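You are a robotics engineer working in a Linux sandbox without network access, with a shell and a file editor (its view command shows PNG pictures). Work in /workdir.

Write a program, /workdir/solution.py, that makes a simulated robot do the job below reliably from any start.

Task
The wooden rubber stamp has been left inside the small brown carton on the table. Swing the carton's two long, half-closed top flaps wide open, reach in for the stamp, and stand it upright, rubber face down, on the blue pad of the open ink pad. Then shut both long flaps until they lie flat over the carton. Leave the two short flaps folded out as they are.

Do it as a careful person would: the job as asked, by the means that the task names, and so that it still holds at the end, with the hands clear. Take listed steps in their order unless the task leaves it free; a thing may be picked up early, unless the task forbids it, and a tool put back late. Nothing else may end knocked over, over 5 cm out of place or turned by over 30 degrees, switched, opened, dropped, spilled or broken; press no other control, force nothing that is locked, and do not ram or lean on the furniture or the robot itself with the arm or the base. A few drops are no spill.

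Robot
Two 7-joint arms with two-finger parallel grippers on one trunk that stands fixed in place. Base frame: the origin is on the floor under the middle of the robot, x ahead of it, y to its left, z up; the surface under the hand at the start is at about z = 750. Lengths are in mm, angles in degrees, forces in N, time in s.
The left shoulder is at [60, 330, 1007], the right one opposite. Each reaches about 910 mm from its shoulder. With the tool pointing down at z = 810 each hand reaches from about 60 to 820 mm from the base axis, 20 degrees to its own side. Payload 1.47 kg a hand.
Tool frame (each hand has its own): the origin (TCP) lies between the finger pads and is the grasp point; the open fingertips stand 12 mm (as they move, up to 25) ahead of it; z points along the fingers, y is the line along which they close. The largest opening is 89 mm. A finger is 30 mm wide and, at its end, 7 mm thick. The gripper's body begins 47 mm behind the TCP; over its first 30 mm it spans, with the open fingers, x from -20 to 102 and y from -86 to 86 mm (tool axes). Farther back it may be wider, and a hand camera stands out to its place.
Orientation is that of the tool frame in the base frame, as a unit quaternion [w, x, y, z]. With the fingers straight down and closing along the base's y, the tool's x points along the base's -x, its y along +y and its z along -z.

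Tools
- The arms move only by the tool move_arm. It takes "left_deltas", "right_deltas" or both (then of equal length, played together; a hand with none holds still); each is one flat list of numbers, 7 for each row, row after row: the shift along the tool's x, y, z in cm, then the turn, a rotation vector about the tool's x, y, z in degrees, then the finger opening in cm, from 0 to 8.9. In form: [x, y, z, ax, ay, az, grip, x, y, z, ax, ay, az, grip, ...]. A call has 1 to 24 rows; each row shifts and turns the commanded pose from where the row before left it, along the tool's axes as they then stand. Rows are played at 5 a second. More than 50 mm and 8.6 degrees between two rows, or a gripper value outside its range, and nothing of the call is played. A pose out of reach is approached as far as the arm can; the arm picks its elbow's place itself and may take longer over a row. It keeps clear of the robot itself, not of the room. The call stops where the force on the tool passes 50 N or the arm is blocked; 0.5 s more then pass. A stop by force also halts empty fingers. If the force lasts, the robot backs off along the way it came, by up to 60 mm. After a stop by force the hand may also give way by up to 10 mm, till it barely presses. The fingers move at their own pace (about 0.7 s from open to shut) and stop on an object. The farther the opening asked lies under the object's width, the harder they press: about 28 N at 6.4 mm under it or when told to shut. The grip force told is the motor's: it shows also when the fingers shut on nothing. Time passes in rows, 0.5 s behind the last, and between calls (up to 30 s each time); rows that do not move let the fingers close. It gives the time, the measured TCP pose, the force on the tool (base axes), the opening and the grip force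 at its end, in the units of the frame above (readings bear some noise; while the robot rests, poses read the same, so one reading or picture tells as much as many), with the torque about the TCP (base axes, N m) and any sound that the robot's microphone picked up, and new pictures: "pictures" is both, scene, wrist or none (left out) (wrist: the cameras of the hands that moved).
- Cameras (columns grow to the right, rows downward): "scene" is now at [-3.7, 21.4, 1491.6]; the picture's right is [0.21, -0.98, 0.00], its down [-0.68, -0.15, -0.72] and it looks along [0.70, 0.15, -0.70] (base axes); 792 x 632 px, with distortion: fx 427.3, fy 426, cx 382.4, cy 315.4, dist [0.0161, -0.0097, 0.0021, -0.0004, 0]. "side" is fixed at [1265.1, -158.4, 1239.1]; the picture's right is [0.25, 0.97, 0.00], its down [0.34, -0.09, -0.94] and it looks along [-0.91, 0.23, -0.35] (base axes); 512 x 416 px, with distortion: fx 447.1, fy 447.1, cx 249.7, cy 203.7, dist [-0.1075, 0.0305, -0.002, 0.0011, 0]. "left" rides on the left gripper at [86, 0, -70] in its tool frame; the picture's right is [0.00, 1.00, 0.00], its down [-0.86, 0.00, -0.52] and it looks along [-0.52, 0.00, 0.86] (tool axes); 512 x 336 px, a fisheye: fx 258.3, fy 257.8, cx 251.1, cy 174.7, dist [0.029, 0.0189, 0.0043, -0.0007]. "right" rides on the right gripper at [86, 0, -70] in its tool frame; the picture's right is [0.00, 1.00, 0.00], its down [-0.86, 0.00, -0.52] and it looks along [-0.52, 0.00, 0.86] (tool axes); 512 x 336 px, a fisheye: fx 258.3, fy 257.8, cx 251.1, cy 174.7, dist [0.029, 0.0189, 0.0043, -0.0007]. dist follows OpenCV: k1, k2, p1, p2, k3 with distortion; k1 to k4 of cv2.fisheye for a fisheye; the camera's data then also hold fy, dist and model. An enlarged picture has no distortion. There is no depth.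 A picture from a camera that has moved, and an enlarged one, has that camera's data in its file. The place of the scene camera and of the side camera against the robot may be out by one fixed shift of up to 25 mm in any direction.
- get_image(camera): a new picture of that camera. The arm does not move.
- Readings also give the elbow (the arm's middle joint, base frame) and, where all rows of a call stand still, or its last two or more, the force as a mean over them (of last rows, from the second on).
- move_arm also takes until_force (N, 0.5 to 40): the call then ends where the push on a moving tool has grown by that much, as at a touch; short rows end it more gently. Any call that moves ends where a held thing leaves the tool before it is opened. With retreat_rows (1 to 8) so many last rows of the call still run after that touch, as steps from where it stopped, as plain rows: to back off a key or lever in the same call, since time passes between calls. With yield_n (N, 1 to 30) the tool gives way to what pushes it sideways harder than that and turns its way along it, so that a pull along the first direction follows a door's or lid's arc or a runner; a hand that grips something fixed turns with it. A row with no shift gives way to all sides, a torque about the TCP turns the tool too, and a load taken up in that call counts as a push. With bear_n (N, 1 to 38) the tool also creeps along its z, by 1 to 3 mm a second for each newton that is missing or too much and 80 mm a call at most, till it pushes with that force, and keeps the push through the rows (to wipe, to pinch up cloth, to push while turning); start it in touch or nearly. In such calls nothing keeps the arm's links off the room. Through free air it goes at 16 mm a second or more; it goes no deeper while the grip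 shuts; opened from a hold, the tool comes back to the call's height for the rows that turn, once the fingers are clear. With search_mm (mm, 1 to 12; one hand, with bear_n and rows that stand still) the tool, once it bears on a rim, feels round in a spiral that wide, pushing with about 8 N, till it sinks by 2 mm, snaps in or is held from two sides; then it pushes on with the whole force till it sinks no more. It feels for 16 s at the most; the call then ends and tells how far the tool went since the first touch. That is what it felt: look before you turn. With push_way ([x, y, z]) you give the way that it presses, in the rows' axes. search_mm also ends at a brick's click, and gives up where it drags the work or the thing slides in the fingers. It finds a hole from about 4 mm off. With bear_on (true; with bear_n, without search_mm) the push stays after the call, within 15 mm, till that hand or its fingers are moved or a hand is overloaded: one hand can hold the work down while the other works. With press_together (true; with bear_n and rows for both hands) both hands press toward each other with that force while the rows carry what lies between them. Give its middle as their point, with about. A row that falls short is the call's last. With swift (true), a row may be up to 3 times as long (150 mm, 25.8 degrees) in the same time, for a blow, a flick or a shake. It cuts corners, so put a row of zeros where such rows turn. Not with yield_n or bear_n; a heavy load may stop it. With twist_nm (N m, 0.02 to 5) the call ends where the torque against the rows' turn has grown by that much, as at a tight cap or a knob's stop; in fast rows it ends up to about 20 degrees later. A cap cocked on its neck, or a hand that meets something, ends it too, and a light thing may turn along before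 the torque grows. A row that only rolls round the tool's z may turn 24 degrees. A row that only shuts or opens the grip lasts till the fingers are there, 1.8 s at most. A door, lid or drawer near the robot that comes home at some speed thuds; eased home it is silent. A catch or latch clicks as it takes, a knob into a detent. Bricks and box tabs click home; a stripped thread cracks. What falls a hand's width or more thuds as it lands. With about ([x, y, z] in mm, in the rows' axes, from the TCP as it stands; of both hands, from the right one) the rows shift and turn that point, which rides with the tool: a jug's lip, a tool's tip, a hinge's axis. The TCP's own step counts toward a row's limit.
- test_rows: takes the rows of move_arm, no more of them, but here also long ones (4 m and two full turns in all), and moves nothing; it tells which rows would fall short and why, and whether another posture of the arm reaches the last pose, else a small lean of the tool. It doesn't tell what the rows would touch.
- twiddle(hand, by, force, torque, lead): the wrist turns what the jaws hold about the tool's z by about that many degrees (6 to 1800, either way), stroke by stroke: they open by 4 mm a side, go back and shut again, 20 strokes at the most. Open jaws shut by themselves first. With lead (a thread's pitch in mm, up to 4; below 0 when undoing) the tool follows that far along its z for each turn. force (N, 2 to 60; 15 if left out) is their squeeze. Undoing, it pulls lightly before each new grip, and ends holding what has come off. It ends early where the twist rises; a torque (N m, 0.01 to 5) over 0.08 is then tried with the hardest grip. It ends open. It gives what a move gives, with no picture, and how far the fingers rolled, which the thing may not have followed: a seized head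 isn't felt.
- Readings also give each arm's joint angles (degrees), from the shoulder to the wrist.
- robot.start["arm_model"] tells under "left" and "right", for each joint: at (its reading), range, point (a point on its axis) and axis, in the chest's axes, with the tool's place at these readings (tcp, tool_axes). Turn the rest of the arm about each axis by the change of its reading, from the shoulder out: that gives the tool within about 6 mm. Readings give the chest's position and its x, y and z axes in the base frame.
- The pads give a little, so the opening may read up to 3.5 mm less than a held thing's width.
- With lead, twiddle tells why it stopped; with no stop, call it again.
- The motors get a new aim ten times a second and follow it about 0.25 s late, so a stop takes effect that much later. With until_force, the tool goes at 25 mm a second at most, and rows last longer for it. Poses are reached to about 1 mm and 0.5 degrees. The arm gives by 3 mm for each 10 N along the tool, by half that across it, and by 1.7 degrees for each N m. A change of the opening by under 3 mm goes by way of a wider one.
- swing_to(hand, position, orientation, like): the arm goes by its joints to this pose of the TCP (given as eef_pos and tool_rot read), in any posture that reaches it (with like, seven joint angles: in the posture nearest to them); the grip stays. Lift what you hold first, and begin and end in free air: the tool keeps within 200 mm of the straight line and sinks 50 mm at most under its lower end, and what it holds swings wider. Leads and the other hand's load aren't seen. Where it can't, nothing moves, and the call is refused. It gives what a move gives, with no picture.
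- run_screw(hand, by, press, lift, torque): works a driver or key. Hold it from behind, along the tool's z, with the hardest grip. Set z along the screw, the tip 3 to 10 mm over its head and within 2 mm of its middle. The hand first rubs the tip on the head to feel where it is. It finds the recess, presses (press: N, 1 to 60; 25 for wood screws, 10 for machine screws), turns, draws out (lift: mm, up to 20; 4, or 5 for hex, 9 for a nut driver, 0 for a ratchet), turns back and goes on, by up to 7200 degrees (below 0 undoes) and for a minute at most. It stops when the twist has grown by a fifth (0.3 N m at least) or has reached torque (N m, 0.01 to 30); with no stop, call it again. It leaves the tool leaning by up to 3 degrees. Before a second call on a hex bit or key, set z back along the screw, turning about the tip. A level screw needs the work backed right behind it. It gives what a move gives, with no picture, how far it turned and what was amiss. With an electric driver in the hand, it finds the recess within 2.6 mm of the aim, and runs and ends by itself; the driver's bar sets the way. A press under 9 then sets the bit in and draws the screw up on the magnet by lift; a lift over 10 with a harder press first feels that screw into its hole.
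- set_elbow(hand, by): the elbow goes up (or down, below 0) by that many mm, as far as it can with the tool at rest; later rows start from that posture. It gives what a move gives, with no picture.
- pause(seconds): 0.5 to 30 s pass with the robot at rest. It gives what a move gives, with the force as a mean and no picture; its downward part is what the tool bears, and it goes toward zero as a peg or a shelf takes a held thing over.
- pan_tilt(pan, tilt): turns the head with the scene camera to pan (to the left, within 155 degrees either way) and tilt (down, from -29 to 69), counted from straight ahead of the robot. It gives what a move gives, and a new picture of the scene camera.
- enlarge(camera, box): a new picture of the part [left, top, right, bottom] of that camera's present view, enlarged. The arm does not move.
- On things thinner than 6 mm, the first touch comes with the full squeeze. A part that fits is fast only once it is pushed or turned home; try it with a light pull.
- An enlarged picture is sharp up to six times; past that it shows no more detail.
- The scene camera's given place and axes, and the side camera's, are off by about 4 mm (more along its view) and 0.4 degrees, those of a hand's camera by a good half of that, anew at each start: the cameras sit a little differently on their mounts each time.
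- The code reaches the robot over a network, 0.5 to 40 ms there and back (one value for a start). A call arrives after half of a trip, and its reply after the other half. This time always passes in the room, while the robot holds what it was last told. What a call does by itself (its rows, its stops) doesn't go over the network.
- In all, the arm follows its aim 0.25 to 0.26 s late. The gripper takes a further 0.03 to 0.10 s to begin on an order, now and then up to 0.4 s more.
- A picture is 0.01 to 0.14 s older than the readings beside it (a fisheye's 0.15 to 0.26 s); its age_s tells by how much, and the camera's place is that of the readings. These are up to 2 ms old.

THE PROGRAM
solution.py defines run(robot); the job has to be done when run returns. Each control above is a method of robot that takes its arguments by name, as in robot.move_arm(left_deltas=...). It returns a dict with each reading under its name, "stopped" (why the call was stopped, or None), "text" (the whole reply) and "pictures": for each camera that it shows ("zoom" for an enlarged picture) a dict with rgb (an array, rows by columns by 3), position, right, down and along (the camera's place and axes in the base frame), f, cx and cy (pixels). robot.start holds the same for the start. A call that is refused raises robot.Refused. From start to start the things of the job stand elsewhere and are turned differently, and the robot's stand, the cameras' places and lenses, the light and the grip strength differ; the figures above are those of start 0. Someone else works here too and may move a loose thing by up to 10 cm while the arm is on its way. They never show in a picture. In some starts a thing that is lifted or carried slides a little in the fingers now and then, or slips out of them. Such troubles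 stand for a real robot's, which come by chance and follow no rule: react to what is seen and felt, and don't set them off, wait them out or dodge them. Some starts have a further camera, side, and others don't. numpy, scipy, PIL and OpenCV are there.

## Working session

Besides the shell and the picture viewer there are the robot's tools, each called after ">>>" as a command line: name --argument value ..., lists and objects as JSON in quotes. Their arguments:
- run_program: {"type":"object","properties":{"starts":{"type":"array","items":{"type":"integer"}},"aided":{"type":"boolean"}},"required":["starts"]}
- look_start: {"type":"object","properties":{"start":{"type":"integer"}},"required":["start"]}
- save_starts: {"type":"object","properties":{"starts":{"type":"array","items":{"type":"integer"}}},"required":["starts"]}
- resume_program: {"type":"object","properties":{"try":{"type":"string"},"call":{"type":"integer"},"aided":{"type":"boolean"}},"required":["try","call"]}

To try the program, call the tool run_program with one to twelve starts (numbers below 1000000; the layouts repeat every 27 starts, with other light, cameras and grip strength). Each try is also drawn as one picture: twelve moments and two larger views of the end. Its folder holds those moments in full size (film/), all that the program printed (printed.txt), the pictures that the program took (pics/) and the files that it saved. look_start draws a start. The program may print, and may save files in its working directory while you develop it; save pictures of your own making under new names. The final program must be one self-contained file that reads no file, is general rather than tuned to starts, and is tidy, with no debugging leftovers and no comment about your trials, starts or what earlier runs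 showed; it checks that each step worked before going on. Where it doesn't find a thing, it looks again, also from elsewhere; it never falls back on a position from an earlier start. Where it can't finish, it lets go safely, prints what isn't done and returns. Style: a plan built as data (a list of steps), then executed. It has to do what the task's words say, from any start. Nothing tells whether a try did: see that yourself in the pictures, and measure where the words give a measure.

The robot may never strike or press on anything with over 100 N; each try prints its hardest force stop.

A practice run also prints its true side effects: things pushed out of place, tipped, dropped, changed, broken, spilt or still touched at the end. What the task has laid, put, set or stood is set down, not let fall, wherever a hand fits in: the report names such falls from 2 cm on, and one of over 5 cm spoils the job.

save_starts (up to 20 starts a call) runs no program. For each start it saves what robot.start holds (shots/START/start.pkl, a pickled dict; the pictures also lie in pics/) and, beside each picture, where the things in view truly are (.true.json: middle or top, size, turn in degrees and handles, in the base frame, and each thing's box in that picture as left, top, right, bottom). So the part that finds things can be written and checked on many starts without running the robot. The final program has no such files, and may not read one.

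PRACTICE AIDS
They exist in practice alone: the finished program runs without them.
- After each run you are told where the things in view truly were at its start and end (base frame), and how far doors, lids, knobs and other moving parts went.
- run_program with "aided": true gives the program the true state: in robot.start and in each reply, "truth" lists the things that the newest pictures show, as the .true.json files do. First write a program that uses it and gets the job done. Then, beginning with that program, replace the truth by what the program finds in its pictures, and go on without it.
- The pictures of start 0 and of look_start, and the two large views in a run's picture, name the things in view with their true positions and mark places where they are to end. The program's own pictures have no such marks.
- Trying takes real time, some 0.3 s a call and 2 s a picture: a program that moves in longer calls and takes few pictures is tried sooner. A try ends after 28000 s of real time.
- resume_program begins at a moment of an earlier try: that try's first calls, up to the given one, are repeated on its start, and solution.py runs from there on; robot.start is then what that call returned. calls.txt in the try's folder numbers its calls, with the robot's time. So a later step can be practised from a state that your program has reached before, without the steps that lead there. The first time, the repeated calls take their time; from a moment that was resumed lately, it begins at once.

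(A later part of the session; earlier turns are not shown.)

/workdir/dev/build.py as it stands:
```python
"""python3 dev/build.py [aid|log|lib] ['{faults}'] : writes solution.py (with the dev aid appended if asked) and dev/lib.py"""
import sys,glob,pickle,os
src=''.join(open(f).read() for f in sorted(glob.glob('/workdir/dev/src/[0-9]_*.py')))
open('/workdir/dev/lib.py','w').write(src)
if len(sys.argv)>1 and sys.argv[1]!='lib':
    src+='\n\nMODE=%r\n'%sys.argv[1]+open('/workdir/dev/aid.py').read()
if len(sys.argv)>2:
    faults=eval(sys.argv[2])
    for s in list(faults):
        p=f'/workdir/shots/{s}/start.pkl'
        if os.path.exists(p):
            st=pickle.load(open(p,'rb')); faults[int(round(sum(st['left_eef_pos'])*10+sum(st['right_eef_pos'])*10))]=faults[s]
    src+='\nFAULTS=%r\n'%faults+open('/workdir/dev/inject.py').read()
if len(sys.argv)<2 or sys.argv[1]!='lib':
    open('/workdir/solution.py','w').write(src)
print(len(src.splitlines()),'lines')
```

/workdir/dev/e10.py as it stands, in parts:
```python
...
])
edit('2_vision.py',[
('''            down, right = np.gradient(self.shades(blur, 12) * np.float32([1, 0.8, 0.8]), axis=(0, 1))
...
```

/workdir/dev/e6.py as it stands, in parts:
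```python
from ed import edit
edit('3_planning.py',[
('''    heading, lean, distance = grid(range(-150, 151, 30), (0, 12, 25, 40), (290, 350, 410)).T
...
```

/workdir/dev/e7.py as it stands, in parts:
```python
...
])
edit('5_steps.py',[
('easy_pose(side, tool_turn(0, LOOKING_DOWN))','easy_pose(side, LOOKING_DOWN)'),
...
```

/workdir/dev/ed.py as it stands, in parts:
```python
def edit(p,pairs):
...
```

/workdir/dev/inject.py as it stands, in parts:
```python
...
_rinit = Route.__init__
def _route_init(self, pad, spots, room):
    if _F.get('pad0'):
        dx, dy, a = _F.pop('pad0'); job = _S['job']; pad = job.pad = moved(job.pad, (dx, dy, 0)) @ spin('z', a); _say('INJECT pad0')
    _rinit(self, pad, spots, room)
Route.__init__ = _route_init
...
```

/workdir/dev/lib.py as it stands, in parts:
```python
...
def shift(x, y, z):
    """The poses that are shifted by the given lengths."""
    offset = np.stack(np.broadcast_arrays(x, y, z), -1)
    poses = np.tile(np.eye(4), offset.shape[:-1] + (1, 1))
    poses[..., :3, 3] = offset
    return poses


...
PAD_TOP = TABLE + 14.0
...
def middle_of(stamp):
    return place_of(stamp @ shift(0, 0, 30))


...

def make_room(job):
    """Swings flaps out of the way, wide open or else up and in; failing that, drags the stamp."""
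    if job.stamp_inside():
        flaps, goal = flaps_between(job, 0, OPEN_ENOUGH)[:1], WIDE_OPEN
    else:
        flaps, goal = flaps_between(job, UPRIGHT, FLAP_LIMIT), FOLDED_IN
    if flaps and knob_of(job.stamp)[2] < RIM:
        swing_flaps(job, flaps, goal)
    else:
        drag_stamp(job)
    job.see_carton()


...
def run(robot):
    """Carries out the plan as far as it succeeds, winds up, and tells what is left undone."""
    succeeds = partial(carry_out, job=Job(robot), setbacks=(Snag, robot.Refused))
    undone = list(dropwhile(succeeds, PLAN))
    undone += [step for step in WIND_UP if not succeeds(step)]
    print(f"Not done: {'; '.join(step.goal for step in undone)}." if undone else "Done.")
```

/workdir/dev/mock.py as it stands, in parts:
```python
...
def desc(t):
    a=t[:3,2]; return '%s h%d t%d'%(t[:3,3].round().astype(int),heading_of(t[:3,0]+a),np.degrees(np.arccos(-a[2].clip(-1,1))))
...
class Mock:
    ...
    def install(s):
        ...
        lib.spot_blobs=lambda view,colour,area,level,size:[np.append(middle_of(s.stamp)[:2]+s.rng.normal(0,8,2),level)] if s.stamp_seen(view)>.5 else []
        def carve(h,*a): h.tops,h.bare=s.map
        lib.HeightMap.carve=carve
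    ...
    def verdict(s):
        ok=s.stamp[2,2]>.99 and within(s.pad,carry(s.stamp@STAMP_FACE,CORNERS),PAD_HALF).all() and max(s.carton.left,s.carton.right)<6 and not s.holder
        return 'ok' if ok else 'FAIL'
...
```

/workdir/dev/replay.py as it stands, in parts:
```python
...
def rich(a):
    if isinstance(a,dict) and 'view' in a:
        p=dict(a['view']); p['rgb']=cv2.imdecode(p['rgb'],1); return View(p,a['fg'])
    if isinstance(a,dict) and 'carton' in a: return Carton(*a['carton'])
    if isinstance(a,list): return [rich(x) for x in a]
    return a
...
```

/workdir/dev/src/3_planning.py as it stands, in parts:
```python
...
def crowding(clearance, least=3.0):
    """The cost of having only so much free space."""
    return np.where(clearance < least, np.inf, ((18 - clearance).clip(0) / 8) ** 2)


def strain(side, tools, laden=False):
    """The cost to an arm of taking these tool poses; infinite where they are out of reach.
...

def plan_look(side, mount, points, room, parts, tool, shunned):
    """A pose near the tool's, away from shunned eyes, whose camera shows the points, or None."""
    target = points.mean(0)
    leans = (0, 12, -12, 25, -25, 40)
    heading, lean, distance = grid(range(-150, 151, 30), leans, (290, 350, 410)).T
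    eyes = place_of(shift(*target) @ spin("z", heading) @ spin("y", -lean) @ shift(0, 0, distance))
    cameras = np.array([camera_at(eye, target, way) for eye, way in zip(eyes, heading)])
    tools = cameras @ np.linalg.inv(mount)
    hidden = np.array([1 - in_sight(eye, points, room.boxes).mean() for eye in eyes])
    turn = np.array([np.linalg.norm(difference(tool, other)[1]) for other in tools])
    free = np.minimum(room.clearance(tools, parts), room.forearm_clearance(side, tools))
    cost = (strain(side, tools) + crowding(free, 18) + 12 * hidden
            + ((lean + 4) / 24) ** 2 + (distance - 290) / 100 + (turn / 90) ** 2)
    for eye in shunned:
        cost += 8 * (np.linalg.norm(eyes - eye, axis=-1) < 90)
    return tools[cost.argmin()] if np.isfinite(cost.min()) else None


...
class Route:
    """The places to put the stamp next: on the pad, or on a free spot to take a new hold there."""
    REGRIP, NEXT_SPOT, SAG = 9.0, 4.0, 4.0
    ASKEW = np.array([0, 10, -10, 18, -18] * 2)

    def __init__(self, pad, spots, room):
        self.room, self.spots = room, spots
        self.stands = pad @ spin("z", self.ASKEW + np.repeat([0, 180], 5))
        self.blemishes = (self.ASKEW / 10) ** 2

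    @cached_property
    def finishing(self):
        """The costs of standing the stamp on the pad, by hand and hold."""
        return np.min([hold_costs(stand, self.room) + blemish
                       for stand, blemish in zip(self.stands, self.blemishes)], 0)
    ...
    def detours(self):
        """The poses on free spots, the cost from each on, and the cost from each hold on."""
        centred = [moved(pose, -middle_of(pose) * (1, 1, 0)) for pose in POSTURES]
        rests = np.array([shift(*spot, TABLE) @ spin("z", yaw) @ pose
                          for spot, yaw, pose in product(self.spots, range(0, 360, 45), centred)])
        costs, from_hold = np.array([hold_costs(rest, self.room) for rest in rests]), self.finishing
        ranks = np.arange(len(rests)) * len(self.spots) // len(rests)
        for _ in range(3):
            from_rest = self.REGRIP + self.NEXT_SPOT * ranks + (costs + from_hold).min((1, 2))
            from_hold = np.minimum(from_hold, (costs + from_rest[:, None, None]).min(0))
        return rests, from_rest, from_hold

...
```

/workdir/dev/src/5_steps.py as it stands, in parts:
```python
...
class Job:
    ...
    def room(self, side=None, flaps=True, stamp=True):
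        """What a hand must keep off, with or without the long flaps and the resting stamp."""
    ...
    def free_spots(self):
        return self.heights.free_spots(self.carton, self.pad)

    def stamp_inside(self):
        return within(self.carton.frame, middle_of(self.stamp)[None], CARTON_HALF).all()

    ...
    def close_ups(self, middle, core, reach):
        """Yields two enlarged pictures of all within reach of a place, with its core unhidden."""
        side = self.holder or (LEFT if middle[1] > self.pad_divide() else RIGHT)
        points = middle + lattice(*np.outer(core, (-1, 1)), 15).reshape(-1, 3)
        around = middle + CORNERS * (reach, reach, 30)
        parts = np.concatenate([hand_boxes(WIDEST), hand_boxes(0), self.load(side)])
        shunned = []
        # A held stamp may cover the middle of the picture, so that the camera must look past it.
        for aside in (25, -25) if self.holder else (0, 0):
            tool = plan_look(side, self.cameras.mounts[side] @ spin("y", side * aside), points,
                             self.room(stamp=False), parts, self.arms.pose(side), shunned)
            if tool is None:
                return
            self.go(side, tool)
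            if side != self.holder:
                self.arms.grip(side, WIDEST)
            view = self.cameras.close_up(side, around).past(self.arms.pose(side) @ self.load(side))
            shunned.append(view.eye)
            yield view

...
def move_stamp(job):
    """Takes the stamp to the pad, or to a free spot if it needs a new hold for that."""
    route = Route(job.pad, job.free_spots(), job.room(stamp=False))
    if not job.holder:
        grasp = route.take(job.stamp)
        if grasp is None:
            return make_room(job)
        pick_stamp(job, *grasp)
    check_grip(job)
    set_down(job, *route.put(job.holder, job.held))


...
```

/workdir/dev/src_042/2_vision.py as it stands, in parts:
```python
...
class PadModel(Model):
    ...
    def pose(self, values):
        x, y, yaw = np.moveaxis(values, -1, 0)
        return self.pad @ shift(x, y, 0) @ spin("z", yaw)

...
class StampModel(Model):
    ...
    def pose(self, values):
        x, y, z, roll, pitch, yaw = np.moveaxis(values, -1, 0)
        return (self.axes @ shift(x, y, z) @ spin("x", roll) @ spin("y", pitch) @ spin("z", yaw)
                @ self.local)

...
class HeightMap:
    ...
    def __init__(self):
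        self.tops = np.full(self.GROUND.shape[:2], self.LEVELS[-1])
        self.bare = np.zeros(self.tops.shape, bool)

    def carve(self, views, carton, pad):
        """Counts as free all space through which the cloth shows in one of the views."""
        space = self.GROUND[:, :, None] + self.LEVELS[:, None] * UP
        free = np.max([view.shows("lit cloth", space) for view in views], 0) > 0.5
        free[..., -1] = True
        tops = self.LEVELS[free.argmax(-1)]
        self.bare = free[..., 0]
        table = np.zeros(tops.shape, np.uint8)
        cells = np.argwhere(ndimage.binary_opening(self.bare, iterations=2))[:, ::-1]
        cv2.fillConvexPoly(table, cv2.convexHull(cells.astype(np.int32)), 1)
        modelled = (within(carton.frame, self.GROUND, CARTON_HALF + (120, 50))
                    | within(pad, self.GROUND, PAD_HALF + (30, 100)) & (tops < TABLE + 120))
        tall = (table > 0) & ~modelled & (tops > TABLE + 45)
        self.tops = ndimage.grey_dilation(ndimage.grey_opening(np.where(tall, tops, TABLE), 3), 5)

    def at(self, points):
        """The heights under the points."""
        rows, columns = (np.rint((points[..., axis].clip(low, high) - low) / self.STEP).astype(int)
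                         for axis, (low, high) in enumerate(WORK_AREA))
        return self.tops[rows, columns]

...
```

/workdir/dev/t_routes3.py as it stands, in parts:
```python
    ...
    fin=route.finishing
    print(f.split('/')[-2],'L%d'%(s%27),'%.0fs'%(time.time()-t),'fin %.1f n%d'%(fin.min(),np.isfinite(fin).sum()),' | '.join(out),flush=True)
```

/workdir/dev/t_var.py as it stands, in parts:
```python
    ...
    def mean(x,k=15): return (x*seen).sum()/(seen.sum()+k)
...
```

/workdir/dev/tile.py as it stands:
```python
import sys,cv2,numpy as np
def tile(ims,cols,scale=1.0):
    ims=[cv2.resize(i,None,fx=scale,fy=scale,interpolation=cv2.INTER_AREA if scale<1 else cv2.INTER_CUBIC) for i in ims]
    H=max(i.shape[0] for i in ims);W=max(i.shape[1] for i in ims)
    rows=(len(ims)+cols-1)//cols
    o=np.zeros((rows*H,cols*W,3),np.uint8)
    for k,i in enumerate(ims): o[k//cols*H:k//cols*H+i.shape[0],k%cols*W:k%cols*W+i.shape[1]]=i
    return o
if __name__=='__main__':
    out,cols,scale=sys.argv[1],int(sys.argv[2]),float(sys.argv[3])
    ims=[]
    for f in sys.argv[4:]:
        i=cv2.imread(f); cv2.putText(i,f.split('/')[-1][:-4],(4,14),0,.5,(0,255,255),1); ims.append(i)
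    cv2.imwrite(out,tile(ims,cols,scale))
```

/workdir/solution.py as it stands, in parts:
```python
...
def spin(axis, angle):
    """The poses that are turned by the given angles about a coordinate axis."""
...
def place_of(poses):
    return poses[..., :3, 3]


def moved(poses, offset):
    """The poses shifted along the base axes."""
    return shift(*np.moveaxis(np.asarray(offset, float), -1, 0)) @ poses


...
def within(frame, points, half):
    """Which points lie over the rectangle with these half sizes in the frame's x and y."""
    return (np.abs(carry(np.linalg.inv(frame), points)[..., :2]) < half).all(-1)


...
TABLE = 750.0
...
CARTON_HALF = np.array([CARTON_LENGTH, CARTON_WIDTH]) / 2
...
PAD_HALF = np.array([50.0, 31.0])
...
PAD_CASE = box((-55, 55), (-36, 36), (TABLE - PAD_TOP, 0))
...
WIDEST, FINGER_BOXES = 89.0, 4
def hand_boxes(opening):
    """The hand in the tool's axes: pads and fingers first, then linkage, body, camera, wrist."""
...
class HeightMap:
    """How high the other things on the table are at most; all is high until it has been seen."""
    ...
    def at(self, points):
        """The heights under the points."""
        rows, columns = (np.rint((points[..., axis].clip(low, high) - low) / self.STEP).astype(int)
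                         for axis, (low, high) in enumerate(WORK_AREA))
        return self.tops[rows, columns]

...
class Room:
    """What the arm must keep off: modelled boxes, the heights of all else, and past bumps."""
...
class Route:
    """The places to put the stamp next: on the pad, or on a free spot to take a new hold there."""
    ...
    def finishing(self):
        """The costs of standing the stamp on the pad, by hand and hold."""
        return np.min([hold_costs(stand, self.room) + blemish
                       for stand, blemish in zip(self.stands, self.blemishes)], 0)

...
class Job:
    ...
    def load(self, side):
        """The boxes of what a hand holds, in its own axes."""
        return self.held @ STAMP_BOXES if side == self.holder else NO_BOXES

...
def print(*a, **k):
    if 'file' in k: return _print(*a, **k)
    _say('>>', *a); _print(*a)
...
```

>>> run_program --starts '[3,0,16,15]' --aided true

```text
start 3: the program ran to its end; ended at 308 s after 191 calls; force stops 0; side effects: none; picture: runs/044_start3/film.png
truly, at the start (base frame, mm): small carton front flap middle [650.0, -99.0, 911.0], turned to 42.0 degrees (shut 0.0, open 170.0); small carton back flap middle [650.0, 19.0, 911.0], turned to 42.0 degrees (shut 0.0, open 170.0); rubber stamp middle [650.0, -40.0, 790.0], turned -90.0 degrees; ink pad top [736.0, 177.0, 764.0], turned 116.0 degrees; small carton left flap middle [485.0, -40.0, 880.0], turned to 170.0 degrees (shut 0.0, open 170.0); wire nippers middle [420.0, 285.0, 754.0], turned -94.0 degrees
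truly, at the end (base frame, mm): small carton front flap middle [650.0, -86.0, 882.0], turned to -0.0 degrees (shut 0.0, open 170.0); small carton back flap middle [650.0, 6.0, 882.0], turned to -0.0 degrees (shut 0.0, open 170.0); rubber stamp middle [737.0, 178.0, 800.0], turned 116.0 degrees; ink pad top [735.0, 177.0, 764.0], turned 116.0 degrees; small carton left flap middle [485.0, -40.0, 880.0], turned to 170.0 degrees (shut 0.0, open 170.0); ink pad middle [703.0, 161.0, 758.0], turned 116.0 degrees; small carton right flap middle [815.0, -41.0, 880.0], turned to 170.0 degrees (shut 0.0, open 170.0); small carton middle [650.0, -40.0, 815.0], turned 0.0 degrees; wire nippers middle [707.0, -305.0, 754.0], turned 180.0 degrees; duster middle [818.0, 403.0, 754.0]; blue nipper grip middle [454.0, 280.0, 754.0], turned to 22.0 degrees (shut 22.0, open 0.0); red nipper grip middle [704.0, -339.0, 754.0], turned to 22.0 degrees (shut 22.0, open 0.0); wire nippers middle [420.0, 285.0, 754.0], turned -94.0 degrees; top pink notebook cover middle [725.0, -439.0, 783.0], turned to -0.0 degrees (shut 0.0, open 178.0); notebook middle [456.0, 511.0, 909.0], turned -86.0 degrees; top blue notebook cover middle [456.0, 513.0, 912.0], turned to -0.0 degrees (shut 0.0, open 178.0)
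truly, parts that move: small carton front flap turns from 0 (shut) to 170 (open) degrees: 42 at the start, -0 to 165.9 on the way, -0 at the end; small carton back flap turns from 0 (shut) to 170 (open) degrees: 42 at the start, -0 to 166.4 on the way, -0 at the end; small carton left flap turns from 0 (shut) to 170 (open) degrees: 170 at the start, 170 to 170 on the way, 170 at the end; top blue notebook cover turns from 0 (shut) to 178 (open) degrees: -0 at the start, -0 to -0 on the way, -0 at the end; small carton right flap turns from 0 (shut) to 170 (open) degrees: 170 at the start, 170 to 170 on the way, 170 at the end; blue nipper grip turns from 22 (shut) to 0 (open) degrees: 22 at the start, 22 to 22 on the way, 22 at the end; red nipper grip turns from 22 (shut) to 0 (open) degrees: 22 at the start, 22 to 22 on the way, 22 at the end; top pink notebook cover turns from 0 (shut) to 178 (open) degrees: -0 at the start, -0 to -0 on the way, -0 at the end
stand the stamp on the ink pad: the ink pad isn't seen where it was
Done.

start 0: the program ran to its end; ended at 875 s after 402 calls; force stops 0; side effects: none; picture: runs/044_start0/film.png
truly, at the start (base frame, mm): small carton front flap middle [650.0, -149.0, 911.0], turned to 42.0 degrees (shut 0.0, open 170.0); small carton back flap middle [650.0, -31.0, 911.0], turned to 42.0 degrees (shut 0.0, open 170.0); rubber stamp middle [650.0, -90.0, 790.0], turned -90.0 degrees; ink pad top [663.0, 356.0, 764.0], turned 11.0 degrees; small carton left flap middle [485.0, -90.0, 880.0], turned to 170.0 degrees (shut 0.0, open 170.0); wire nippers middle [420.0, 235.0, 754.0], turned -94.0 degrees; blue nipper grip middle [454.0, 230.0, 754.0], turned to 22.0 degrees (shut 22.0, open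 0.0); top blue notebook cover middle [456.0, 463.0, 912.0], turned to -0.0 degrees (shut 0.0, open 178.0); notebook middle [453.0, 457.0, 903.0], turned -87.0 degrees; notebook middle [456.0, 461.0, 909.0], turned -86.0 degrees; notebook middle [448.0, 455.0, 896.0], turned -86.0 degrees; notebook middle [451.0, 450.0, 890.0], turned -86.0 degrees; notebook middle [451.0, 448.0, 883.0], turned -85.0 degrees; notebook middle [452.0, 445.0, 877.0], turned -85.0 degrees; notebook middle [453.0, 444.0, 870.0], turned -86.0 degrees; notebook middle [451.0, 440.0, 864.0], turned -86.0 degrees
truly, at the end (base frame, mm): small carton front flap middle [650.0, -223.0, 888.0], turned to 166.7 degrees (shut 0.0, open 170.0); small carton back flap middle [650.0, 43.0, 889.0], turned to 165.7 degrees (shut 0.0, open 170.0); rubber stamp middle [651.0, -90.0, 790.0], turned -89.0 degrees; ink pad top [663.0, 356.0, 764.0], turned 11.0 degrees; small carton left flap middle [485.0, -90.0, 880.0], turned to 170.0 degrees (shut 0.0, open 170.0); small carton middle [650.0, -90.0, 815.0], turned 0.0 degrees; small carton right flap middle [815.0, -90.0, 880.0], turned to 170.0 degrees (shut 0.0, open 170.0); wire nippers middle [707.0, -355.0, 754.0], turned 180.0 degrees; red nipper grip middle [704.0, -389.0, 754.0], turned to 22.0 degrees (shut 22.0, open 0.0); top pink notebook cover middle [725.0, -489.0, 783.0], turned to -0.0 degrees (shut 0.0, open 178.0); notebook middle [715.0, -491.0, 780.0], turned -90.0 degrees; notebook middle [716.0, -493.0, 773.0], turned -89.0 degrees; notebook middle [716.0, -492.0, 766.0], turned -90.0 degrees; notebook middle [716.0, -491.0, 760.0], turned -90.0 degrees; notebook middle [716.0, -493.0, 753.0], turned -90.0 degrees
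truly, parts that move: small carton front flap turns from 0 (shut) to 170 (open) degrees: 42 at the start, 41.9 to 166.7 on the way, 166.7 at the end; small carton back flap turns from 0 (shut) to 170 (open) degrees: 42 at the start, 42 to 165.7 on the way, 165.7 at the end; small carton left flap turns from 0 (shut) to 170 (open) degrees: 170 at the start, 170 to 170 on the way, 170 at the end; blue nipper grip turns from 22 (shut) to 0 (open) degrees: 22 at the start, 22 to 22 on the way, 22 at the end; top blue notebook cover turns from 0 (shut) to 178 (open) degrees: -0 at the start, -0 to -0 on the way, -0 at the end; small carton right flap turns from 0 (shut) to 170 (open) degrees: 170 at the start, 170 to 170 on the way, 170 at the end; red nipper grip turns from 22 (shut) to 0 (open) degrees: 22 at the start, 22 to 22 on the way, 22 at the end; top pink notebook cover turns from 0 (shut) to 178 (open) degrees: -0 at the start, -0 to -0 on the way, -0 at the end
stand the stamp on the ink pad: the hand fell short of its aim
Not done: stand the stamp on the ink pad; shut both long flaps; leave the stamp standing on the ink pad.

start 16: the program ran to its end; ended at 377 s after 212 calls; force stops 0; side effects: none; picture: runs/044_start16/film.png
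truly, at the start (base frame, mm): small carton front flap middle [650.0, -149.0, 911.0], turned to 42.0 degrees (shut 0.0, open 170.0); small carton back flap middle [650.0, -31.0, 911.0], turned to 42.0 degrees (shut 0.0, open 170.0); rubber stamp middle [650.0, -90.0, 790.0], turned -90.0 degrees; ink pad top [585.0, 77.0, 764.0], turned -19.0 degrees; small carton left flap middle [485.0, -90.0, 880.0], turned to 170.0 degrees (shut 0.0, open 170.0); wire nippers middle [420.0, 235.0, 754.0], turned -94.0 degrees; blue nipper grip middle [454.0, 230.0, 754.0], turned to 22.0 degrees (shut 22.0, open 0.0); wire offcut middle [388.0, 295.0, 754.0], turned -80.0 degrees; notebook middle [453.0, 457.0, 903.0], turned -87.0 degrees; top blue notebook cover middle [456.0, 463.0, 912.0], turned to -0.0 degrees (shut 0.0, open 178.0); notebook middle [456.0, 461.0, 909.0], turned -86.0 degrees; notebook middle [448.0, 455.0, 896.0], turned -86.0 degrees; notebook middle [451.0, 450.0, 890.0], turned -86.0 degrees; notebook middle [451.0, 448.0, 883.0], turned -85.0 degrees; notebook middle [452.0, 445.0, 877.0], turned -85.0 degrees; wire offcut middle [380.0, 310.0, 754.0], turned 30.0 degrees
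truly, at the end (base frame, mm): small carton front flap middle [650.0, -136.0, 882.0], turned to -0.0 degrees (shut 0.0, open 170.0); small carton back flap middle [650.0, -44.0, 882.0], turned to -0.0 degrees (shut 0.0, open 170.0); rubber stamp middle [585.0, 77.0, 800.0], turned -7.0 degrees; ink pad top [586.0, 76.0, 764.0], turned -19.0 degrees; small carton left flap middle [485.0, -89.0, 880.0], turned to 170.0 degrees (shut 0.0, open 170.0); ink pad middle [598.0, 110.0, 758.0], turned -19.0 degrees; small carton middle [650.0, -90.0, 815.0], turned 0.0 degrees; blue nipper grip middle [454.0, 230.0, 754.0], turned to 22.0 degrees (shut 22.0, open 0.0); wire nippers middle [420.0, 235.0, 754.0], turned -94.0 degrees; small carton right flap middle [814.0, -90.0, 880.0], turned to 170.0 degrees (shut 0.0, open 170.0); wire nippers middle [707.0, -355.0, 754.0], turned 180.0 degrees; wire offcut middle [388.0, 295.0, 754.0], turned -80.0 degrees; notebook middle [451.0, 450.0, 890.0], turned -86.0 degrees; notebook middle [452.0, 445.0, 877.0], turned -85.0 degrees; notebook middle [453.0, 457.0, 903.0], turned -87.0 degrees; notebook middle [451.0, 448.0, 883.0], turned -85.0 degrees
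truly, parts that move: small carton front flap turns from 0 (shut) to 170 (open) degrees: 42 at the start, -0 to 165.6 on the way, -0 at the end; small carton back flap turns from 0 (shut) to 170 (open) degrees: 42 at the start, -0 to 166.5 on the way, -0 at the end; small carton left flap turns from 0 (shut) to 170 (open) degrees: 170 at the start, 170 to 170 on the way, 170 at the end; blue nipper grip turns from 22 (shut) to 0 (open) degrees: 22 at the start, 22 to 22 on the way, 22 at the end; top blue notebook cover turns from 0 (shut) to 178 (open) degrees: -0 at the start, -0 to -0 on the way, -0 at the end; small carton right flap turns from 0 (shut) to 170 (open) degrees: 170 at the start, 170 to 170 on the way, 170 at the end; red nipper grip turns from 22 (shut) to 0 (open) degrees: 22 at the start, 22 to 22 on the way, 22 at the end; top pink notebook cover turns from 0 (shut) to 178 (open) degrees: -0 at the start, -0 to -0 on the way, -0 at the end
stand the stamp on the ink pad: the stamp has slipped out
stand the stamp on the ink pad: the ink pad isn't seen where it was
Done.

start 15: the program ran to its end; ended at 303 s after 188 calls; force stops 0; side effects: none; picture: runs/044_start15/film.png
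truly, at the start (base frame, mm): small carton front flap middle [650.0, -149.0, 911.0], turned to 42.0 degrees (shut 0.0, open 170.0); small carton back flap middle [650.0, -31.0, 911.0], turned to 42.0 degrees (shut 0.0, open 170.0); rubber stamp middle [650.0, -90.0, 790.0], turned -90.0 degrees; ink pad top [633.0, 96.0, 764.0], turned -85.0 degrees; small carton left flap middle [485.0, -90.0, 880.0], turned to 170.0 degrees (shut 0.0, open 170.0); wire nippers middle [420.0, 235.0, 754.0], turned -94.0 degrees; small carton middle [650.0, -90.0, 815.0], turned 0.0 degrees; blue nipper grip middle [454.0, 230.0, 754.0], turned to 22.0 degrees (shut 22.0, open 0.0); wire offcut middle [388.0, 295.0, 754.0], turned -80.0 degrees; notebook middle [453.0, 457.0, 903.0], turned -87.0 degrees; notebook middle [456.0, 461.0, 909.0], turned -86.0 degrees; top blue notebook cover middle [456.0, 463.0, 912.0], turned to -0.0 degrees (shut 0.0, open 178.0); notebook middle [451.0, 450.0, 890.0], turned -86.0 degrees; notebook middle [448.0, 455.0, 896.0], turned -86.0 degrees; wire offcut middle [390.0, 322.0, 754.0], turned -70.0 degrees; notebook middle [451.0, 448.0, 883.0], turned -85.0 degrees
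truly, at the end (base frame, mm): small carton front flap middle [650.0, -137.0, 882.0], turned to -0.0 degrees (shut 0.0, open 170.0); small carton back flap middle [650.0, -45.0, 882.0], turned to -0.0 degrees (shut 0.0, open 170.0); rubber stamp middle [631.0, 95.0, 800.0], turned 96.0 degrees; ink pad top [633.0, 96.0, 764.0], turned -85.0 degrees; small carton left flap middle [485.0, -89.0, 880.0], turned to 170.0 degrees (shut 0.0, open 170.0); ink pad middle [669.0, 99.0, 758.0], turned -85.0 degrees; small carton middle [650.0, -91.0, 815.0], turned 0.0 degrees; small carton right flap middle [815.0, -92.0, 880.0], turned to 170.0 degrees (shut 0.0, open 170.0); blue nipper grip middle [454.0, 230.0, 754.0], turned to 22.0 degrees (shut 22.0, open 0.0); wire nippers middle [420.0, 235.0, 754.0], turned -94.0 degrees; wire nippers middle [707.0, -355.0, 754.0], turned 180.0 degrees; red nipper grip middle [704.0, -389.0, 754.0], turned to 22.0 degrees (shut 22.0, open 0.0); notebook middle [456.0, 461.0, 909.0], turned -86.0 degrees; notebook middle [451.0, 450.0, 890.0], turned -86.0 degrees; notebook middle [453.0, 457.0, 903.0], turned -87.0 degrees; top blue notebook cover middle [456.0, 463.0, 912.0], turned to -0.0 degrees (shut 0.0, open 178.0)
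truly, parts that move: small carton front flap turns from 0 (shut) to 170 (open) degrees: 42 at the start, -0 to 166.3 on the way, -0 at the end; small carton back flap turns from 0 (shut) to 170 (open) degrees: 42 at the start, -0 to 167 on the way, -0 at the end; small carton left flap turns from 0 (shut) to 170 (open) degrees: 170 at the start, 170 to 170 on the way, 170 at the end; blue nipper grip turns from 22 (shut) to 0 (open) degrees: 22 at the start, 22 to 22 on the way, 22 at the end; top blue notebook cover turns from 0 (shut) to 178 (open) degrees: -0 at the start, -0 to -0 on the way, -0 at the end; small carton right flap turns from 0 (shut) to 170 (open) degrees: 170 at the start, 170 to 170 on the way, 170 at the end; red nipper grip turns from 22 (shut) to 0 (open) degrees: 22 at the start, 22 to 22 on the way, 22 at the end; top pink notebook cover turns from 0 (shut) to 178 (open) degrees: -0 at the start, -0 to -0 on the way, -0 at the end
stand the stamp on the ink pad: the ink pad isn't seen where it was
Done.
```

```bash
cd /workdir; python3 dev/build.py; n=$(grep -n "INJECT" runs/044_start0/log.txt | cut -d: -f1); sed -n "$((n-2)),$((n+42))p" runs/044_start0/log.txt | cut -c1-110
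```

```text
1927 lines
  61 84s move_ l [617 -70 969] h-30 t30 w88.7 g0 F0.1 J [ 16  25  23  98 -24  30  22] e1251 
  find_stamp 8 err [ 0.  -0.5  0. ] [0. 0. 0.] q0.38 2.0s
INJECT pad0
  drag -1 [658 -84 853] h38 t14 [21.5 -2.6  0. ]
  63 110s move_ r [ 552 -344 1097] h2 t32 w0.0 g23 F0.6 J [  6 -20 -10 127  12  42  -8] e1299 
  65 112s move_ l [ 550  187 1098] h-2 t32 w88.7 g0 F0.5 J [  1 -18  14 126   7  38  14] e1301 
  67 115s move_ r [ 657  -85 1005] h38 t13 w0.0 g23 F0.3 J [ 21  24   4  83  -8  61 -18] e1254 
  68 121s move_ r [659 -85 869] h38 t14 w0.0 g23 F0.5 J [ 21  31   3  95 -11  41 -15] e1229 
  69 123s move_ r [659 -85 851] h38 t14 w0.0 g23 F1.1 J [ 21  32   3  96 -11  39 -15] e1225 stopped in row 8 (
  70 125s move_ r [670 -86 846] h38 t14 w0.0 g23 F1.3 J [ 20  35   3  93 -11  39 -16] e1216 
  71 126s move_ r [681 -87 843] h38 t14 w0.0 g22 F1.3 J [ 20  37   3  90 -11  40 -16] e1210 
  72 128s move_ r [680 -87 991] h38 t14 w0.0 g23 F1.2 J [ 19  28   5  78  -9  60 -19] e1240 
>> stand the stamp on the ink pad: the hand fell short of its aim
  74 131s move_ r [ 551 -343 1100] h2 t32 w0.0 g23 F0.9 J [  3 -20  -8 127  13  43  -9] e1298 
  75 132s move_ r [ 551 -343 1100] h2 t32 w88.8 g0 F0.7 J [  3 -20  -8 127  13  43  -9] e1298 
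  77 135s move_ l [618 -72 971] h-29 t30 w88.7 g0 F0.6 J [ 16  25  23  97 -24  30  23] e1252 
  find_stamp 9 err [ 0.2 -0.2  0. ] [0.  0.  0.4] q0.35 4.3s
  drag -1 [654 -86 855] h49 t22 [21.4 -2.9  0. ]
  79 163s move_ r [ 551 -343 1100] h2 t32 w0.1 g23 F1.3 J [  3 -20  -8 127  13  43  -9] e1298 
  81 165s move_ l [ 554  188 1095] h-2 t32 w88.7 g0 F0.5 J [  0 -17  15 126   9  38  12] e1302 
  83 168s move_ r [ 656  -85 1005] h49 t22 w0.1 g22 F1.1 J [ 16  23   1  86  20  59 -35] e1258 
  84 174s move_ r [652 -88 869] h49 t21 w0.1 g23 F0.7 J [ 15  30   4  98  24  41 -42] e1237 
  85 176s move_ r [654 -86 854] h49 t21 w0.1 g22 F1.0 J [ 15  32   4  98  24  39 -42] e1231 stopped in row 8 (
  86 178s move_ r [664 -86 855] h49 t22 w0.1 g22 F4.8 J [ 15  33   4  95  24  40 -42] e1223 
  MOVED rubber stamp [650.0, -90.0, 790.0] [655.0, -90.0, 791.0] -90.0 8 since 85
  87 179s move_ r [675 -89 853] h49 t21 w0.1 g23 F2.6 J [ 14  35   4  92  23  42 -42] e1215 
  MOVED rubber stamp [655.0, -90.0, 791.0] [661.0, -90.0, 792.0] -90.0 16 since 86
  88 181s move_ r [ 674  -90 1004] h49 t21 w0.1 g23 F1.0 J [ 14  27   3  80  19  61 -34] e1245 
  MOVED rubber stamp [661.0, -90.0, 792.0] [650.0, -90.0, 790.0] -90.0 0 since 87
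  90 183s move_ r [ 554 -249 1096] h2 t32 w0.1 g23 F0.8 J [  8 -19  -1 128   8  39   6] e1304 
  91 185s move_ r [ 554 -249 1097] h2 t32 w89.0 g0 F1.0 J [  8 -19   0 128   8  39   6] e1304 
  93 187s move_ l [ 550   62 1098] h-2 t32 w88.7 g0 F0.9 J [  0  -8  29 116  -4  39  36] e1303 
  fit_carton 10 err (array([ 1.1, -2.6, -0.4,  0.7,  2.7]), array([650. , -90. ,   0. , 165.3, 166.3]))  0.6s
  97 189s move_ r [ 553 -342 1096] h2 t32 w89.0 g0 F0.7 J [  7 -20 -11 127  12  42  -8] e1297 
  99 191s move_ l [620 -70 968] h-30 t30 w88.7 g0 F0.7 J [ 10  27  30  97 -30  31  26] e1249 
  find_stamp 11 err [-0.8 -0.8  0. ] [ 0.   0.  -0.5] q0.34 3.3s
  102 196s move_ l [618 -72 970] h-30 t31 w88.7 g0 F0.9 J [ 10  26  30  97 -30  31  26] e1250 
  find_stamp 12 err [-0.6 -1.   0. ] [ 0.   0.  -0.2] q0.37 1.5s
  drag -1 [653 -87 855] h49 t22 [21.6 -1.7  0. ]
  104 221s move_ r [ 553 -342 1096] h2 t32 w0.0 g23 F0.6 J [  7 -20 -11 127  12  42  -8] e1297 
  106 224s move_ l [ 552  183 1098] h-2 t32 w88.7 g0 F0.8 J [ -8 -18  22 125  12  39  11] e1297 
  108 226s move_ r [ 652  -87 1004] h49 t22 w0.0 g22 F0.8 J [ 18  22  -2  87  22  59 -36] e1257 
  109 232s move_ r [653 -88 870] h49 t22 w0.0 g23 F1.3 J [ 19  30  -1  97  28  42 -44] e1234 
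  110 235s move_ r [654 -86 854] h49 t22 w0.0 g23 F1.7 J [ 19  32  -1  98  28  40 -45] e1228 stopped in row 8 
  111 236s move_ r [665 -87 855] h49 t22 w0.0 g23 F4.1 J [ 18  33  -1  95  28  41 -45] e1224 
```

```bash
cd /workdir/dev; md5sum ../solution.py; wc -l ../solution.py; export OMP_NUM_THREADS=1 OPENBLAS_NUM_THREADS=1; cat > t_43.py <<'E'
from replay import *
d=pickle.load(open('/workdir/runs/044_start0/ev.pkl','rb'))
hm=HeightMap(); hm.tops=d['tops']; hm.bare=d['bare']
carton=[rich(x['result']) for x in d['ev'] if x['fn']=='fit_carton' and x['result'] and x['n']<62][-1]
pad=[x['result'] for x in d['ev'] if x['fn']=='fit_pad' and x['result'] is not None][0]
pad=moved(pad,(70,-30,0))@spin('z',-20); print(place_of(pad), {k:(v.get('centre'),v.get('size')) for k,v in d['ev'][8]['raw'].items() if 'dust' in k})
ys=np.arange(260,440,20); print('   ',*['%4d'%y for y in ys])
for x in np.arange(700,860,20): print(x,*['%4d'%(hm.at(np.array([x,y,0.]))-750) for y in ys])
for name in ('map','flat'):
    if name=='flat': hm.tops=np.where(hm.tops<870,750,hm.tops)
    r=Route(pad,[],Room(np.concatenate([carton.boxes,[pad@PAD_CASE]]),hm)); print(name,r.finishing.min())
E
python3 t_43.py; cd ..; for s in 3 16 15; do n=$(grep -n "INJECT" runs/044_start$s/log.txt | cut -d: -f1); echo "== $s"; sed -n "$n,\$p" runs/044_start$s/log.txt | grep -A9 "ink pad isn't" | cut -c1-95; done
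```

```text
0c9eec767e19b31b6d3506ee878e5b7d  ../solution.py
1927 ../solution.py
[734.5 324.6 764. ] {'duster': ([818.0, 353.0, 754.0], None)}
     260  280  300  320  340  360  380  400  420
700    0    0    0    0    0    0    0    0    0
720    0    0    0    0    0    0    0    0    0
740    0    0    0    0    0    0    0    0    0
760    0   70   70   70   70   60   50    0    0
780    0   70   70   70   70   60   50    0    0
800    0   70   70   70   70   60   50    0    0
820    0   70   70   70   70   60   50    0    0
840    0   60   60   60   60   60   50    0    0
map inf
flat 0.005377986494086399
== 3
>> stand the stamp on the ink pad: the ink pad isn't seen where it was
  78 113s move_ l [636 292 960] h6 t39 w30.8 g27 F1.0 J [ 12   7  -2 120 -52  35  43] e1292  kn
  fit_pad 13 err None  0.2s
  fit_pad 14 err [-1.1  0.5  0. ] [0. 0. 0.]  0.2s
  81 133s move_ l [608 286 962] h-31 t22 w30.8 g28 F1.4 J [  5   2   0 124  -6  32 -32] e1297  
  82 135s move_ l [579 282 964] h-75 t11 w30.8 g28 F0.5 J [  0   8   1 109  12  61 -80] e1289  
  83 140s move_ l [580 282 858] h-75 t10 w30.8 g28 F1.5 J [  0  16   2 117  14  45 -83] e1274  
  fit_held_stamp 15 err [-2.7  0.7 -0.3] [-1.9 -2.2 -0.5]  1.0s
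  85 143s move_ l [580 281 826] h-78 t16 w30.8 g28 F0.8 J [ -3  21   3 115  21  46 -90] e1260  
  86 146s move_ l [580 282 811] h-78 t16 w30.8 g28 F1.0 J [ -3  23   4 115  21  44 -91] e1256 s
== 16
>> stand the stamp on the ink pad: the ink pad isn't seen where it was
  125 249s move_ l [559 197 935] h-53 t61 w30.3 g21 F1.3 J [ -20   -4   30  141  125   28 -165]
  126 250s move_ l [561 196 925] h-53 t60 w30.3 g21 F0.9 J [ -20   -2   30  140  126   28 -167]
  fit_pad 23 err [-0.2 -1.6  0. ] [0.  0.  0.8]  0.2s
  129 253s move_ l [623 195 936] h-93 t51 w30.3 g21 F2.3 J [-19  38  21  82  35  83 -99] e1206 
  130 254s move_ l [621 195 922] h-94 t51 w30.3 g21 F0.8 J [ -19   39   21   83   35   82 -100]
  131 260s move_ l [602 136 852] h-93 t51 w30.3 g21 F0.5 J [ -15   41   23   92   38   69 -103]
  fit_held_stamp 24 err [ 1.4 -0.5 -5. ] [ 1.6 -1.1 -2.4]  0.7s
  fit_pad 25 err [-0.9 -1.5  0. ] [ 0.   0.  -0.1]  0.2s
  133 263s move_ l [588  90 846] h-94 t52 w30.3 g21 F0.6 J [ -12   41   25   94   40   66 -102]
== 15
>> stand the stamp on the ink pad: the ink pad isn't seen where it was
  103 175s move_ l [628 187 947] h-53 t49 w30.9 g28 F0.3 J [-122  -10  137  125   96   17 -134]
  fit_pad 19 err [-2.1  1.6  0. ] [0.  0.  0.8]  0.2s
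  106 178s move_ l [641 207 918] h-94 t39 w30.9 g28 F0.8 J [-152  -36  140   89   61   84 -122]
  107 183s move_ l [635 149 850] h-93 t39 w30.9 g28 F0.8 J [-146  -40  142   93   67   75 -124]
  fit_held_stamp 20 err [-1.1  0.7 -0.5] [ 1.4  2.5 -0.2]  0.8s
  fit_pad 21 err [-1.7  5.1  0. ] [0.  0.  0.8]  0.2s
  109 187s move_ l [632  97 840] h-93 t39 w30.9 g28 F1.6 J [-143  -41  144   94   69   70 -122]
  110 189s move_ l [632  98 824] h-93 t39 w30.9 g27 F0.5 J [-143  -43  145   94   71   69 -124]
  111 190s move_ l [631  98 824] h-93 t39 w52.5 g0 F0.2 J [-143  -42  145   94   71   69 -124] 
```

```bash
cd /workdir; export OMP_NUM_THREADS=1 OPENBLAS_NUM_THREADS=1; cp -r dev/src dev/src_044; cat > /tmp/e.py <<'E'
import sys; sys.path.insert(0,'/workdir/dev')
from ed import edit
edit('2_vision.py',[('''        self.tops = np.full(self.GROUND.shape[:2], self.LEVELS[-1])
''','''        self.tops = self.carved = np.full(self.GROUND.shape[:2], self.LEVELS[-1])
'''),
(('''        modelled = (within(carton.frame, self.GROUND, CARTON_HALF + (120, 50))''','''    def at(self, points):'''),
'''        self.carved = np.where((table > 0) & (tops > TABLE + 45), tops, TABLE)
        self.leave_out(carton, pad)

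    def leave_out(self, carton, pad):
        """Takes the carton and the ink pad, whose shapes are known, out of the map."""
        known = (within(carton.frame, self.GROUND, CARTON_HALF + (120, 50))
                 | within(pad, self.GROUND, PAD_HALF + (30, 100)) & (self.carved < TABLE + 120))
        self.carved = np.where(known, TABLE, self.carved)
        self.tops = ndimage.grey_dilation(ndimage.grey_opening(self.carved, 3), 5)

''')])
edit('3_planning.py',[('def plan_look(side, mount, points, room, parts, tool, shunned):','def plan_look(side, mount, points, room, load, tool, shunned):'),
('''    target = points.mean(0)
''','''    target, parts = points.mean(0), np.concatenate([hand_boxes(WIDEST), hand_boxes(0), load])
'''),
('cost = (strain(side, tools) + crowding(free, 18) + 12 * hidden','cost = (strain(side, tools, laden=len(load) > 0) + crowding(free, 18) + 12 * hidden'),
('''    """The places to put the stamp next: on the pad, or on a free spot to take a new hold there."""
    REGRIP, NEXT_SPOT, SAG = 9.0, 4.0, 4.0
''','''    """The places to put the stamp next: on the pad, or on a free spot to take a new hold there.

    Where no hold gets it onto the pad, it may be parked on a free spot until room has been made.
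    """
    REGRIP, NEXT_SPOT, PARKING, SAG = 9.0, 4.0, 60.0, 4.0
'''),
('''    def __init__(self, pad, spots, room):
        self.room, self.spots = room, spots
''','''    def __init__(self, pad, spots, room, may_park):
        self.room, self.spots, self.parking = room, spots, self.PARKING if may_park else np.inf
'''),
('''            from_rest = self.REGRIP + self.NEXT_SPOT * ranks + (costs + from_hold).min((1, 2))
''','''            onward = (costs + from_hold).min((1, 2), initial=self.parking)
            from_rest = self.REGRIP + self.NEXT_SPOT * ranks + onward
''')])
edit('5_steps.py',[('''        parts = np.concatenate([hand_boxes(WIDEST), hand_boxes(0), self.load(side)])
''',''),
('''                             self.room(stamp=False), parts, self.arms.pose(side), shunned)''','''                             self.room(stamp=False), self.load(side), self.arms.pose(side), shunned)'''),
('''    route = Route(job.pad, job.free_spots(), job.room(stamp=False))
''','''    job.heights.leave_out(job.carton, job.pad)
    route = Route(job.pad, job.free_spots(), job.room(stamp=False),
                  may_park=job.holder or job.stamp_inside())
''')])
edit('/workdir/dev/mock.py',[('def carve(h,*a): h.tops,h.bare=s.map','def carve(h,*a): h.tops,h.bare=s.map; h.carved=ndimage.grey_erosion(h.tops,5)')])
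edit('/workdir/dev/inject.py',[('def _route_init(self, pad, spots, room):','def _route_init(self, pad, spots, room, **k):'),('_rinit(self, pad, spots, room)','_rinit(self, pad, spots, room, **k)')])
E
python3 /tmp/e.py; python3 dev/build.py; awk 'length>100' solution.py; time timeout 570 python3 dev/mock.py move 0 27 2>&1 | cut -c1-200 | tail -30
```

```text
1937 lines
move 0 L0 ok 171 10s (33 shove pad); 79:the ink pad isn't seen where it was
move 1 L1 ok 165 9s (45 shove pad); 79:the ink pad isn't seen where it was
move 2 L2 ok 176 11s (39 shove carton); 43:the carton has moved; 106:no hand has room to swing the left flap
move 3 L3 ok 173 26s (20 shove pad); 78:the ink pad isn't seen where it was
move 4 L4 ok 152 9s 
move 5 L5 ok 168 9s (63 shove pad); 79:the ink pad isn't seen where it was
move 6 L6 ok 168 9s (47 shove pad); 75:the ink pad isn't seen where it was
move 7 L7 ok 164 8s (52 shove pad); 75:the ink pad isn't seen where it was
move 8 L8 ok 159 9s (34 shove carton)
move 9 L9 ok 203 50s (67 shove stamp); 70:the fingers missed the knob; 89:the left forearm has no room there
move 10 L10 ok 156 6s 
move 11 L11 ok 163 7s (50 shove stamp)
move 12 L12 ok 164 9s (30 shove pad); 78:the ink pad isn't seen where it was
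move 13 L13 ok 162 8s (66 shove pad); 73:the ink pad isn't seen where it was
move 14 L14 ok 158 9s (20 shove stamp)
move 15 L15 ok 183 29s (56 shove stamp)
move 16 L16 ok 189 26s (49 shove stamp)
move 17 L17 ok 162 8s (65 shove pad); 74:the ink pad isn't seen where it was
move 18 L18 ok 169 11s (38 shove pad); 82:the ink pad isn't seen where it was
move 19 L19 ok 171 8s (40 shove pad); 76:the ink pad isn't seen where it was
move 20 L20 ok 161 7s (31 shove pad); 76:the ink pad isn't seen where it was
move 21 L21 ok 197 24s (61 shove pad); 78:the ink pad isn't seen where it was
move 22 L22 ok 164 8s (36 shove pad); 75:the ink pad isn't seen where it was
move 23 L23 ok 166 7s (30 shove pad); 75:the ink pad isn't seen where it was
move 24 L24 ok 172 12s (34 shove pad); 86:the ink pad isn't seen where it was
move 25 L25 ok 168 25s (28 shove pad); 79:the ink pad isn't seen where it was
move 26 L26 ok 175 9s (38 shove pad); 80:the ink pad isn't seen where it was
real	6m4.265s
user	5m57.742s
sys	0m4.484s
```

```bash
cd /workdir; export OMP_NUM_THREADS=1 OPENBLAS_NUM_THREADS=1; cat > dev/t_under.py <<'E'
from mock import *
for seed,dy in ((0,128),(4,135),(13,145)):
    m=Mock(seed,'move'); m.install(); t=time.time(); m.move_at=40
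    def shove(m=m,dy=dy): m.pad=shift(m.carton.x-10,m.carton.y+dy,PAD_TOP); m.move_at=1e9
    m.shove=shove
    lib.run(m); print(seed,m.verdict(),m.n,'%.0fs'%(time.time()-t),'; '.join(m.notes)[:500],flush=True)
E
cd dev; timeout 570 python3 t_under.py
```

```text
Traceback (most recent call last):
  File "/workdir/dev/t_under.py", line 3, in <module>
    m=Mock(seed,'move'); m.install(); t=time.time(); m.move_at=40
  File "/workdir/dev/mock.py", line 28, in __init__
    c=T['rubber stamp']['centre']; s.carton=Carton(c[0],c[1],0,42,42); p=T['ink padT']; s.pad=shift(*p['top'])@spin('z',p['yaw'])
      ~^^^^^^^^^^^^^^^^
KeyError: 'rubber stamp'
```

```bash
cd /workdir; export OMP_NUM_THREADS=1 OPENBLAS_NUM_THREADS=1; timeout 570 python3 dev/t_under.py
```

```text
0 ok 433 196s 75:the ink pad isn't seen where it was; 370:the ink pad isn't seen where it was
4 FAIL 406 260s 75:the ink pad isn't seen where it was; 406:stand the stamp on the ink pad; shut both long flaps; leave the stamp standing on the ink pad.
13 ok 216 73s 73:the ink pad isn't seen where it was
```

```bash
cd /workdir; export OMP_NUM_THREADS=1 OPENBLAS_NUM_THREADS=1; cat > dev/t_under.py <<'E'
from mock import *
import builtins
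P=builtins.print
_t,_p,_m=lib.Route.take,lib.Route.put,lib.make_room
def take(s,stamp):
    g=_t(s,stamp); P('  take',middle_of(stamp),'up%.1f'%stamp[2,2],g and desc(g[1]),'fin %.1f'%s.finishing.min(),'park',s.parking,flush=True); return g
def put(s,side,held):
    r=_p(s,side,held); P('  put',middle_of(r[0]),'up%.1f'%r[0][2,2],'fin %.1f'%s.finishing.min(),flush=True); return r
def mr(job): P('  make_room',job.carton.values); _m(job)
lib.Route.take,lib.Route.put,lib.make_room=take,put,mr
for seed,dy in eval(sys.argv[1]):
    m=Mock(seed,'move'); m.install(); t=time.time(); m.move_at=40
    def shove(m=m,dy=dy): m.pad=shift(m.carton.x-10,m.carton.y+dy,PAD_TOP); m.move_at=1e9
    m.shove=shove
    lib.run(m); P(seed,m.verdict(),m.n,'%.0fs'%(time.time()-t),'; '.join(m.notes)[:300],flush=True)
E
timeout 130 python3 dev/t_under.py "[(4,135)]"
```

```text
  take [648.3 -90.4 784. ] up1.0 [645 -90 815] h0 t29 fin 0.0 park 60.0
  put [622.4 215.9 794. ] up1.0 fin 0.0
  put [520. 190. 780.] up1.0 fin 9.1
  take [520.8 189.3 780. ] up1.0 [516 186 808] h34 t70 fin 9.1 park inf
  put [520. 190. 780.] up1.0 fin 9.1
  take [519.8 190.5 780. ] up1.0 [515 187 808] h34 t70 fin 9.1 park inf
  put [520. 190. 780.] up1.0 fin 9.1
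  take [521.  191.6 780. ] up1.0 [516 188 808] h34 t70 fin 9.1 park inf
  put [520. 190. 780.] up1.0 fin 9.1
```

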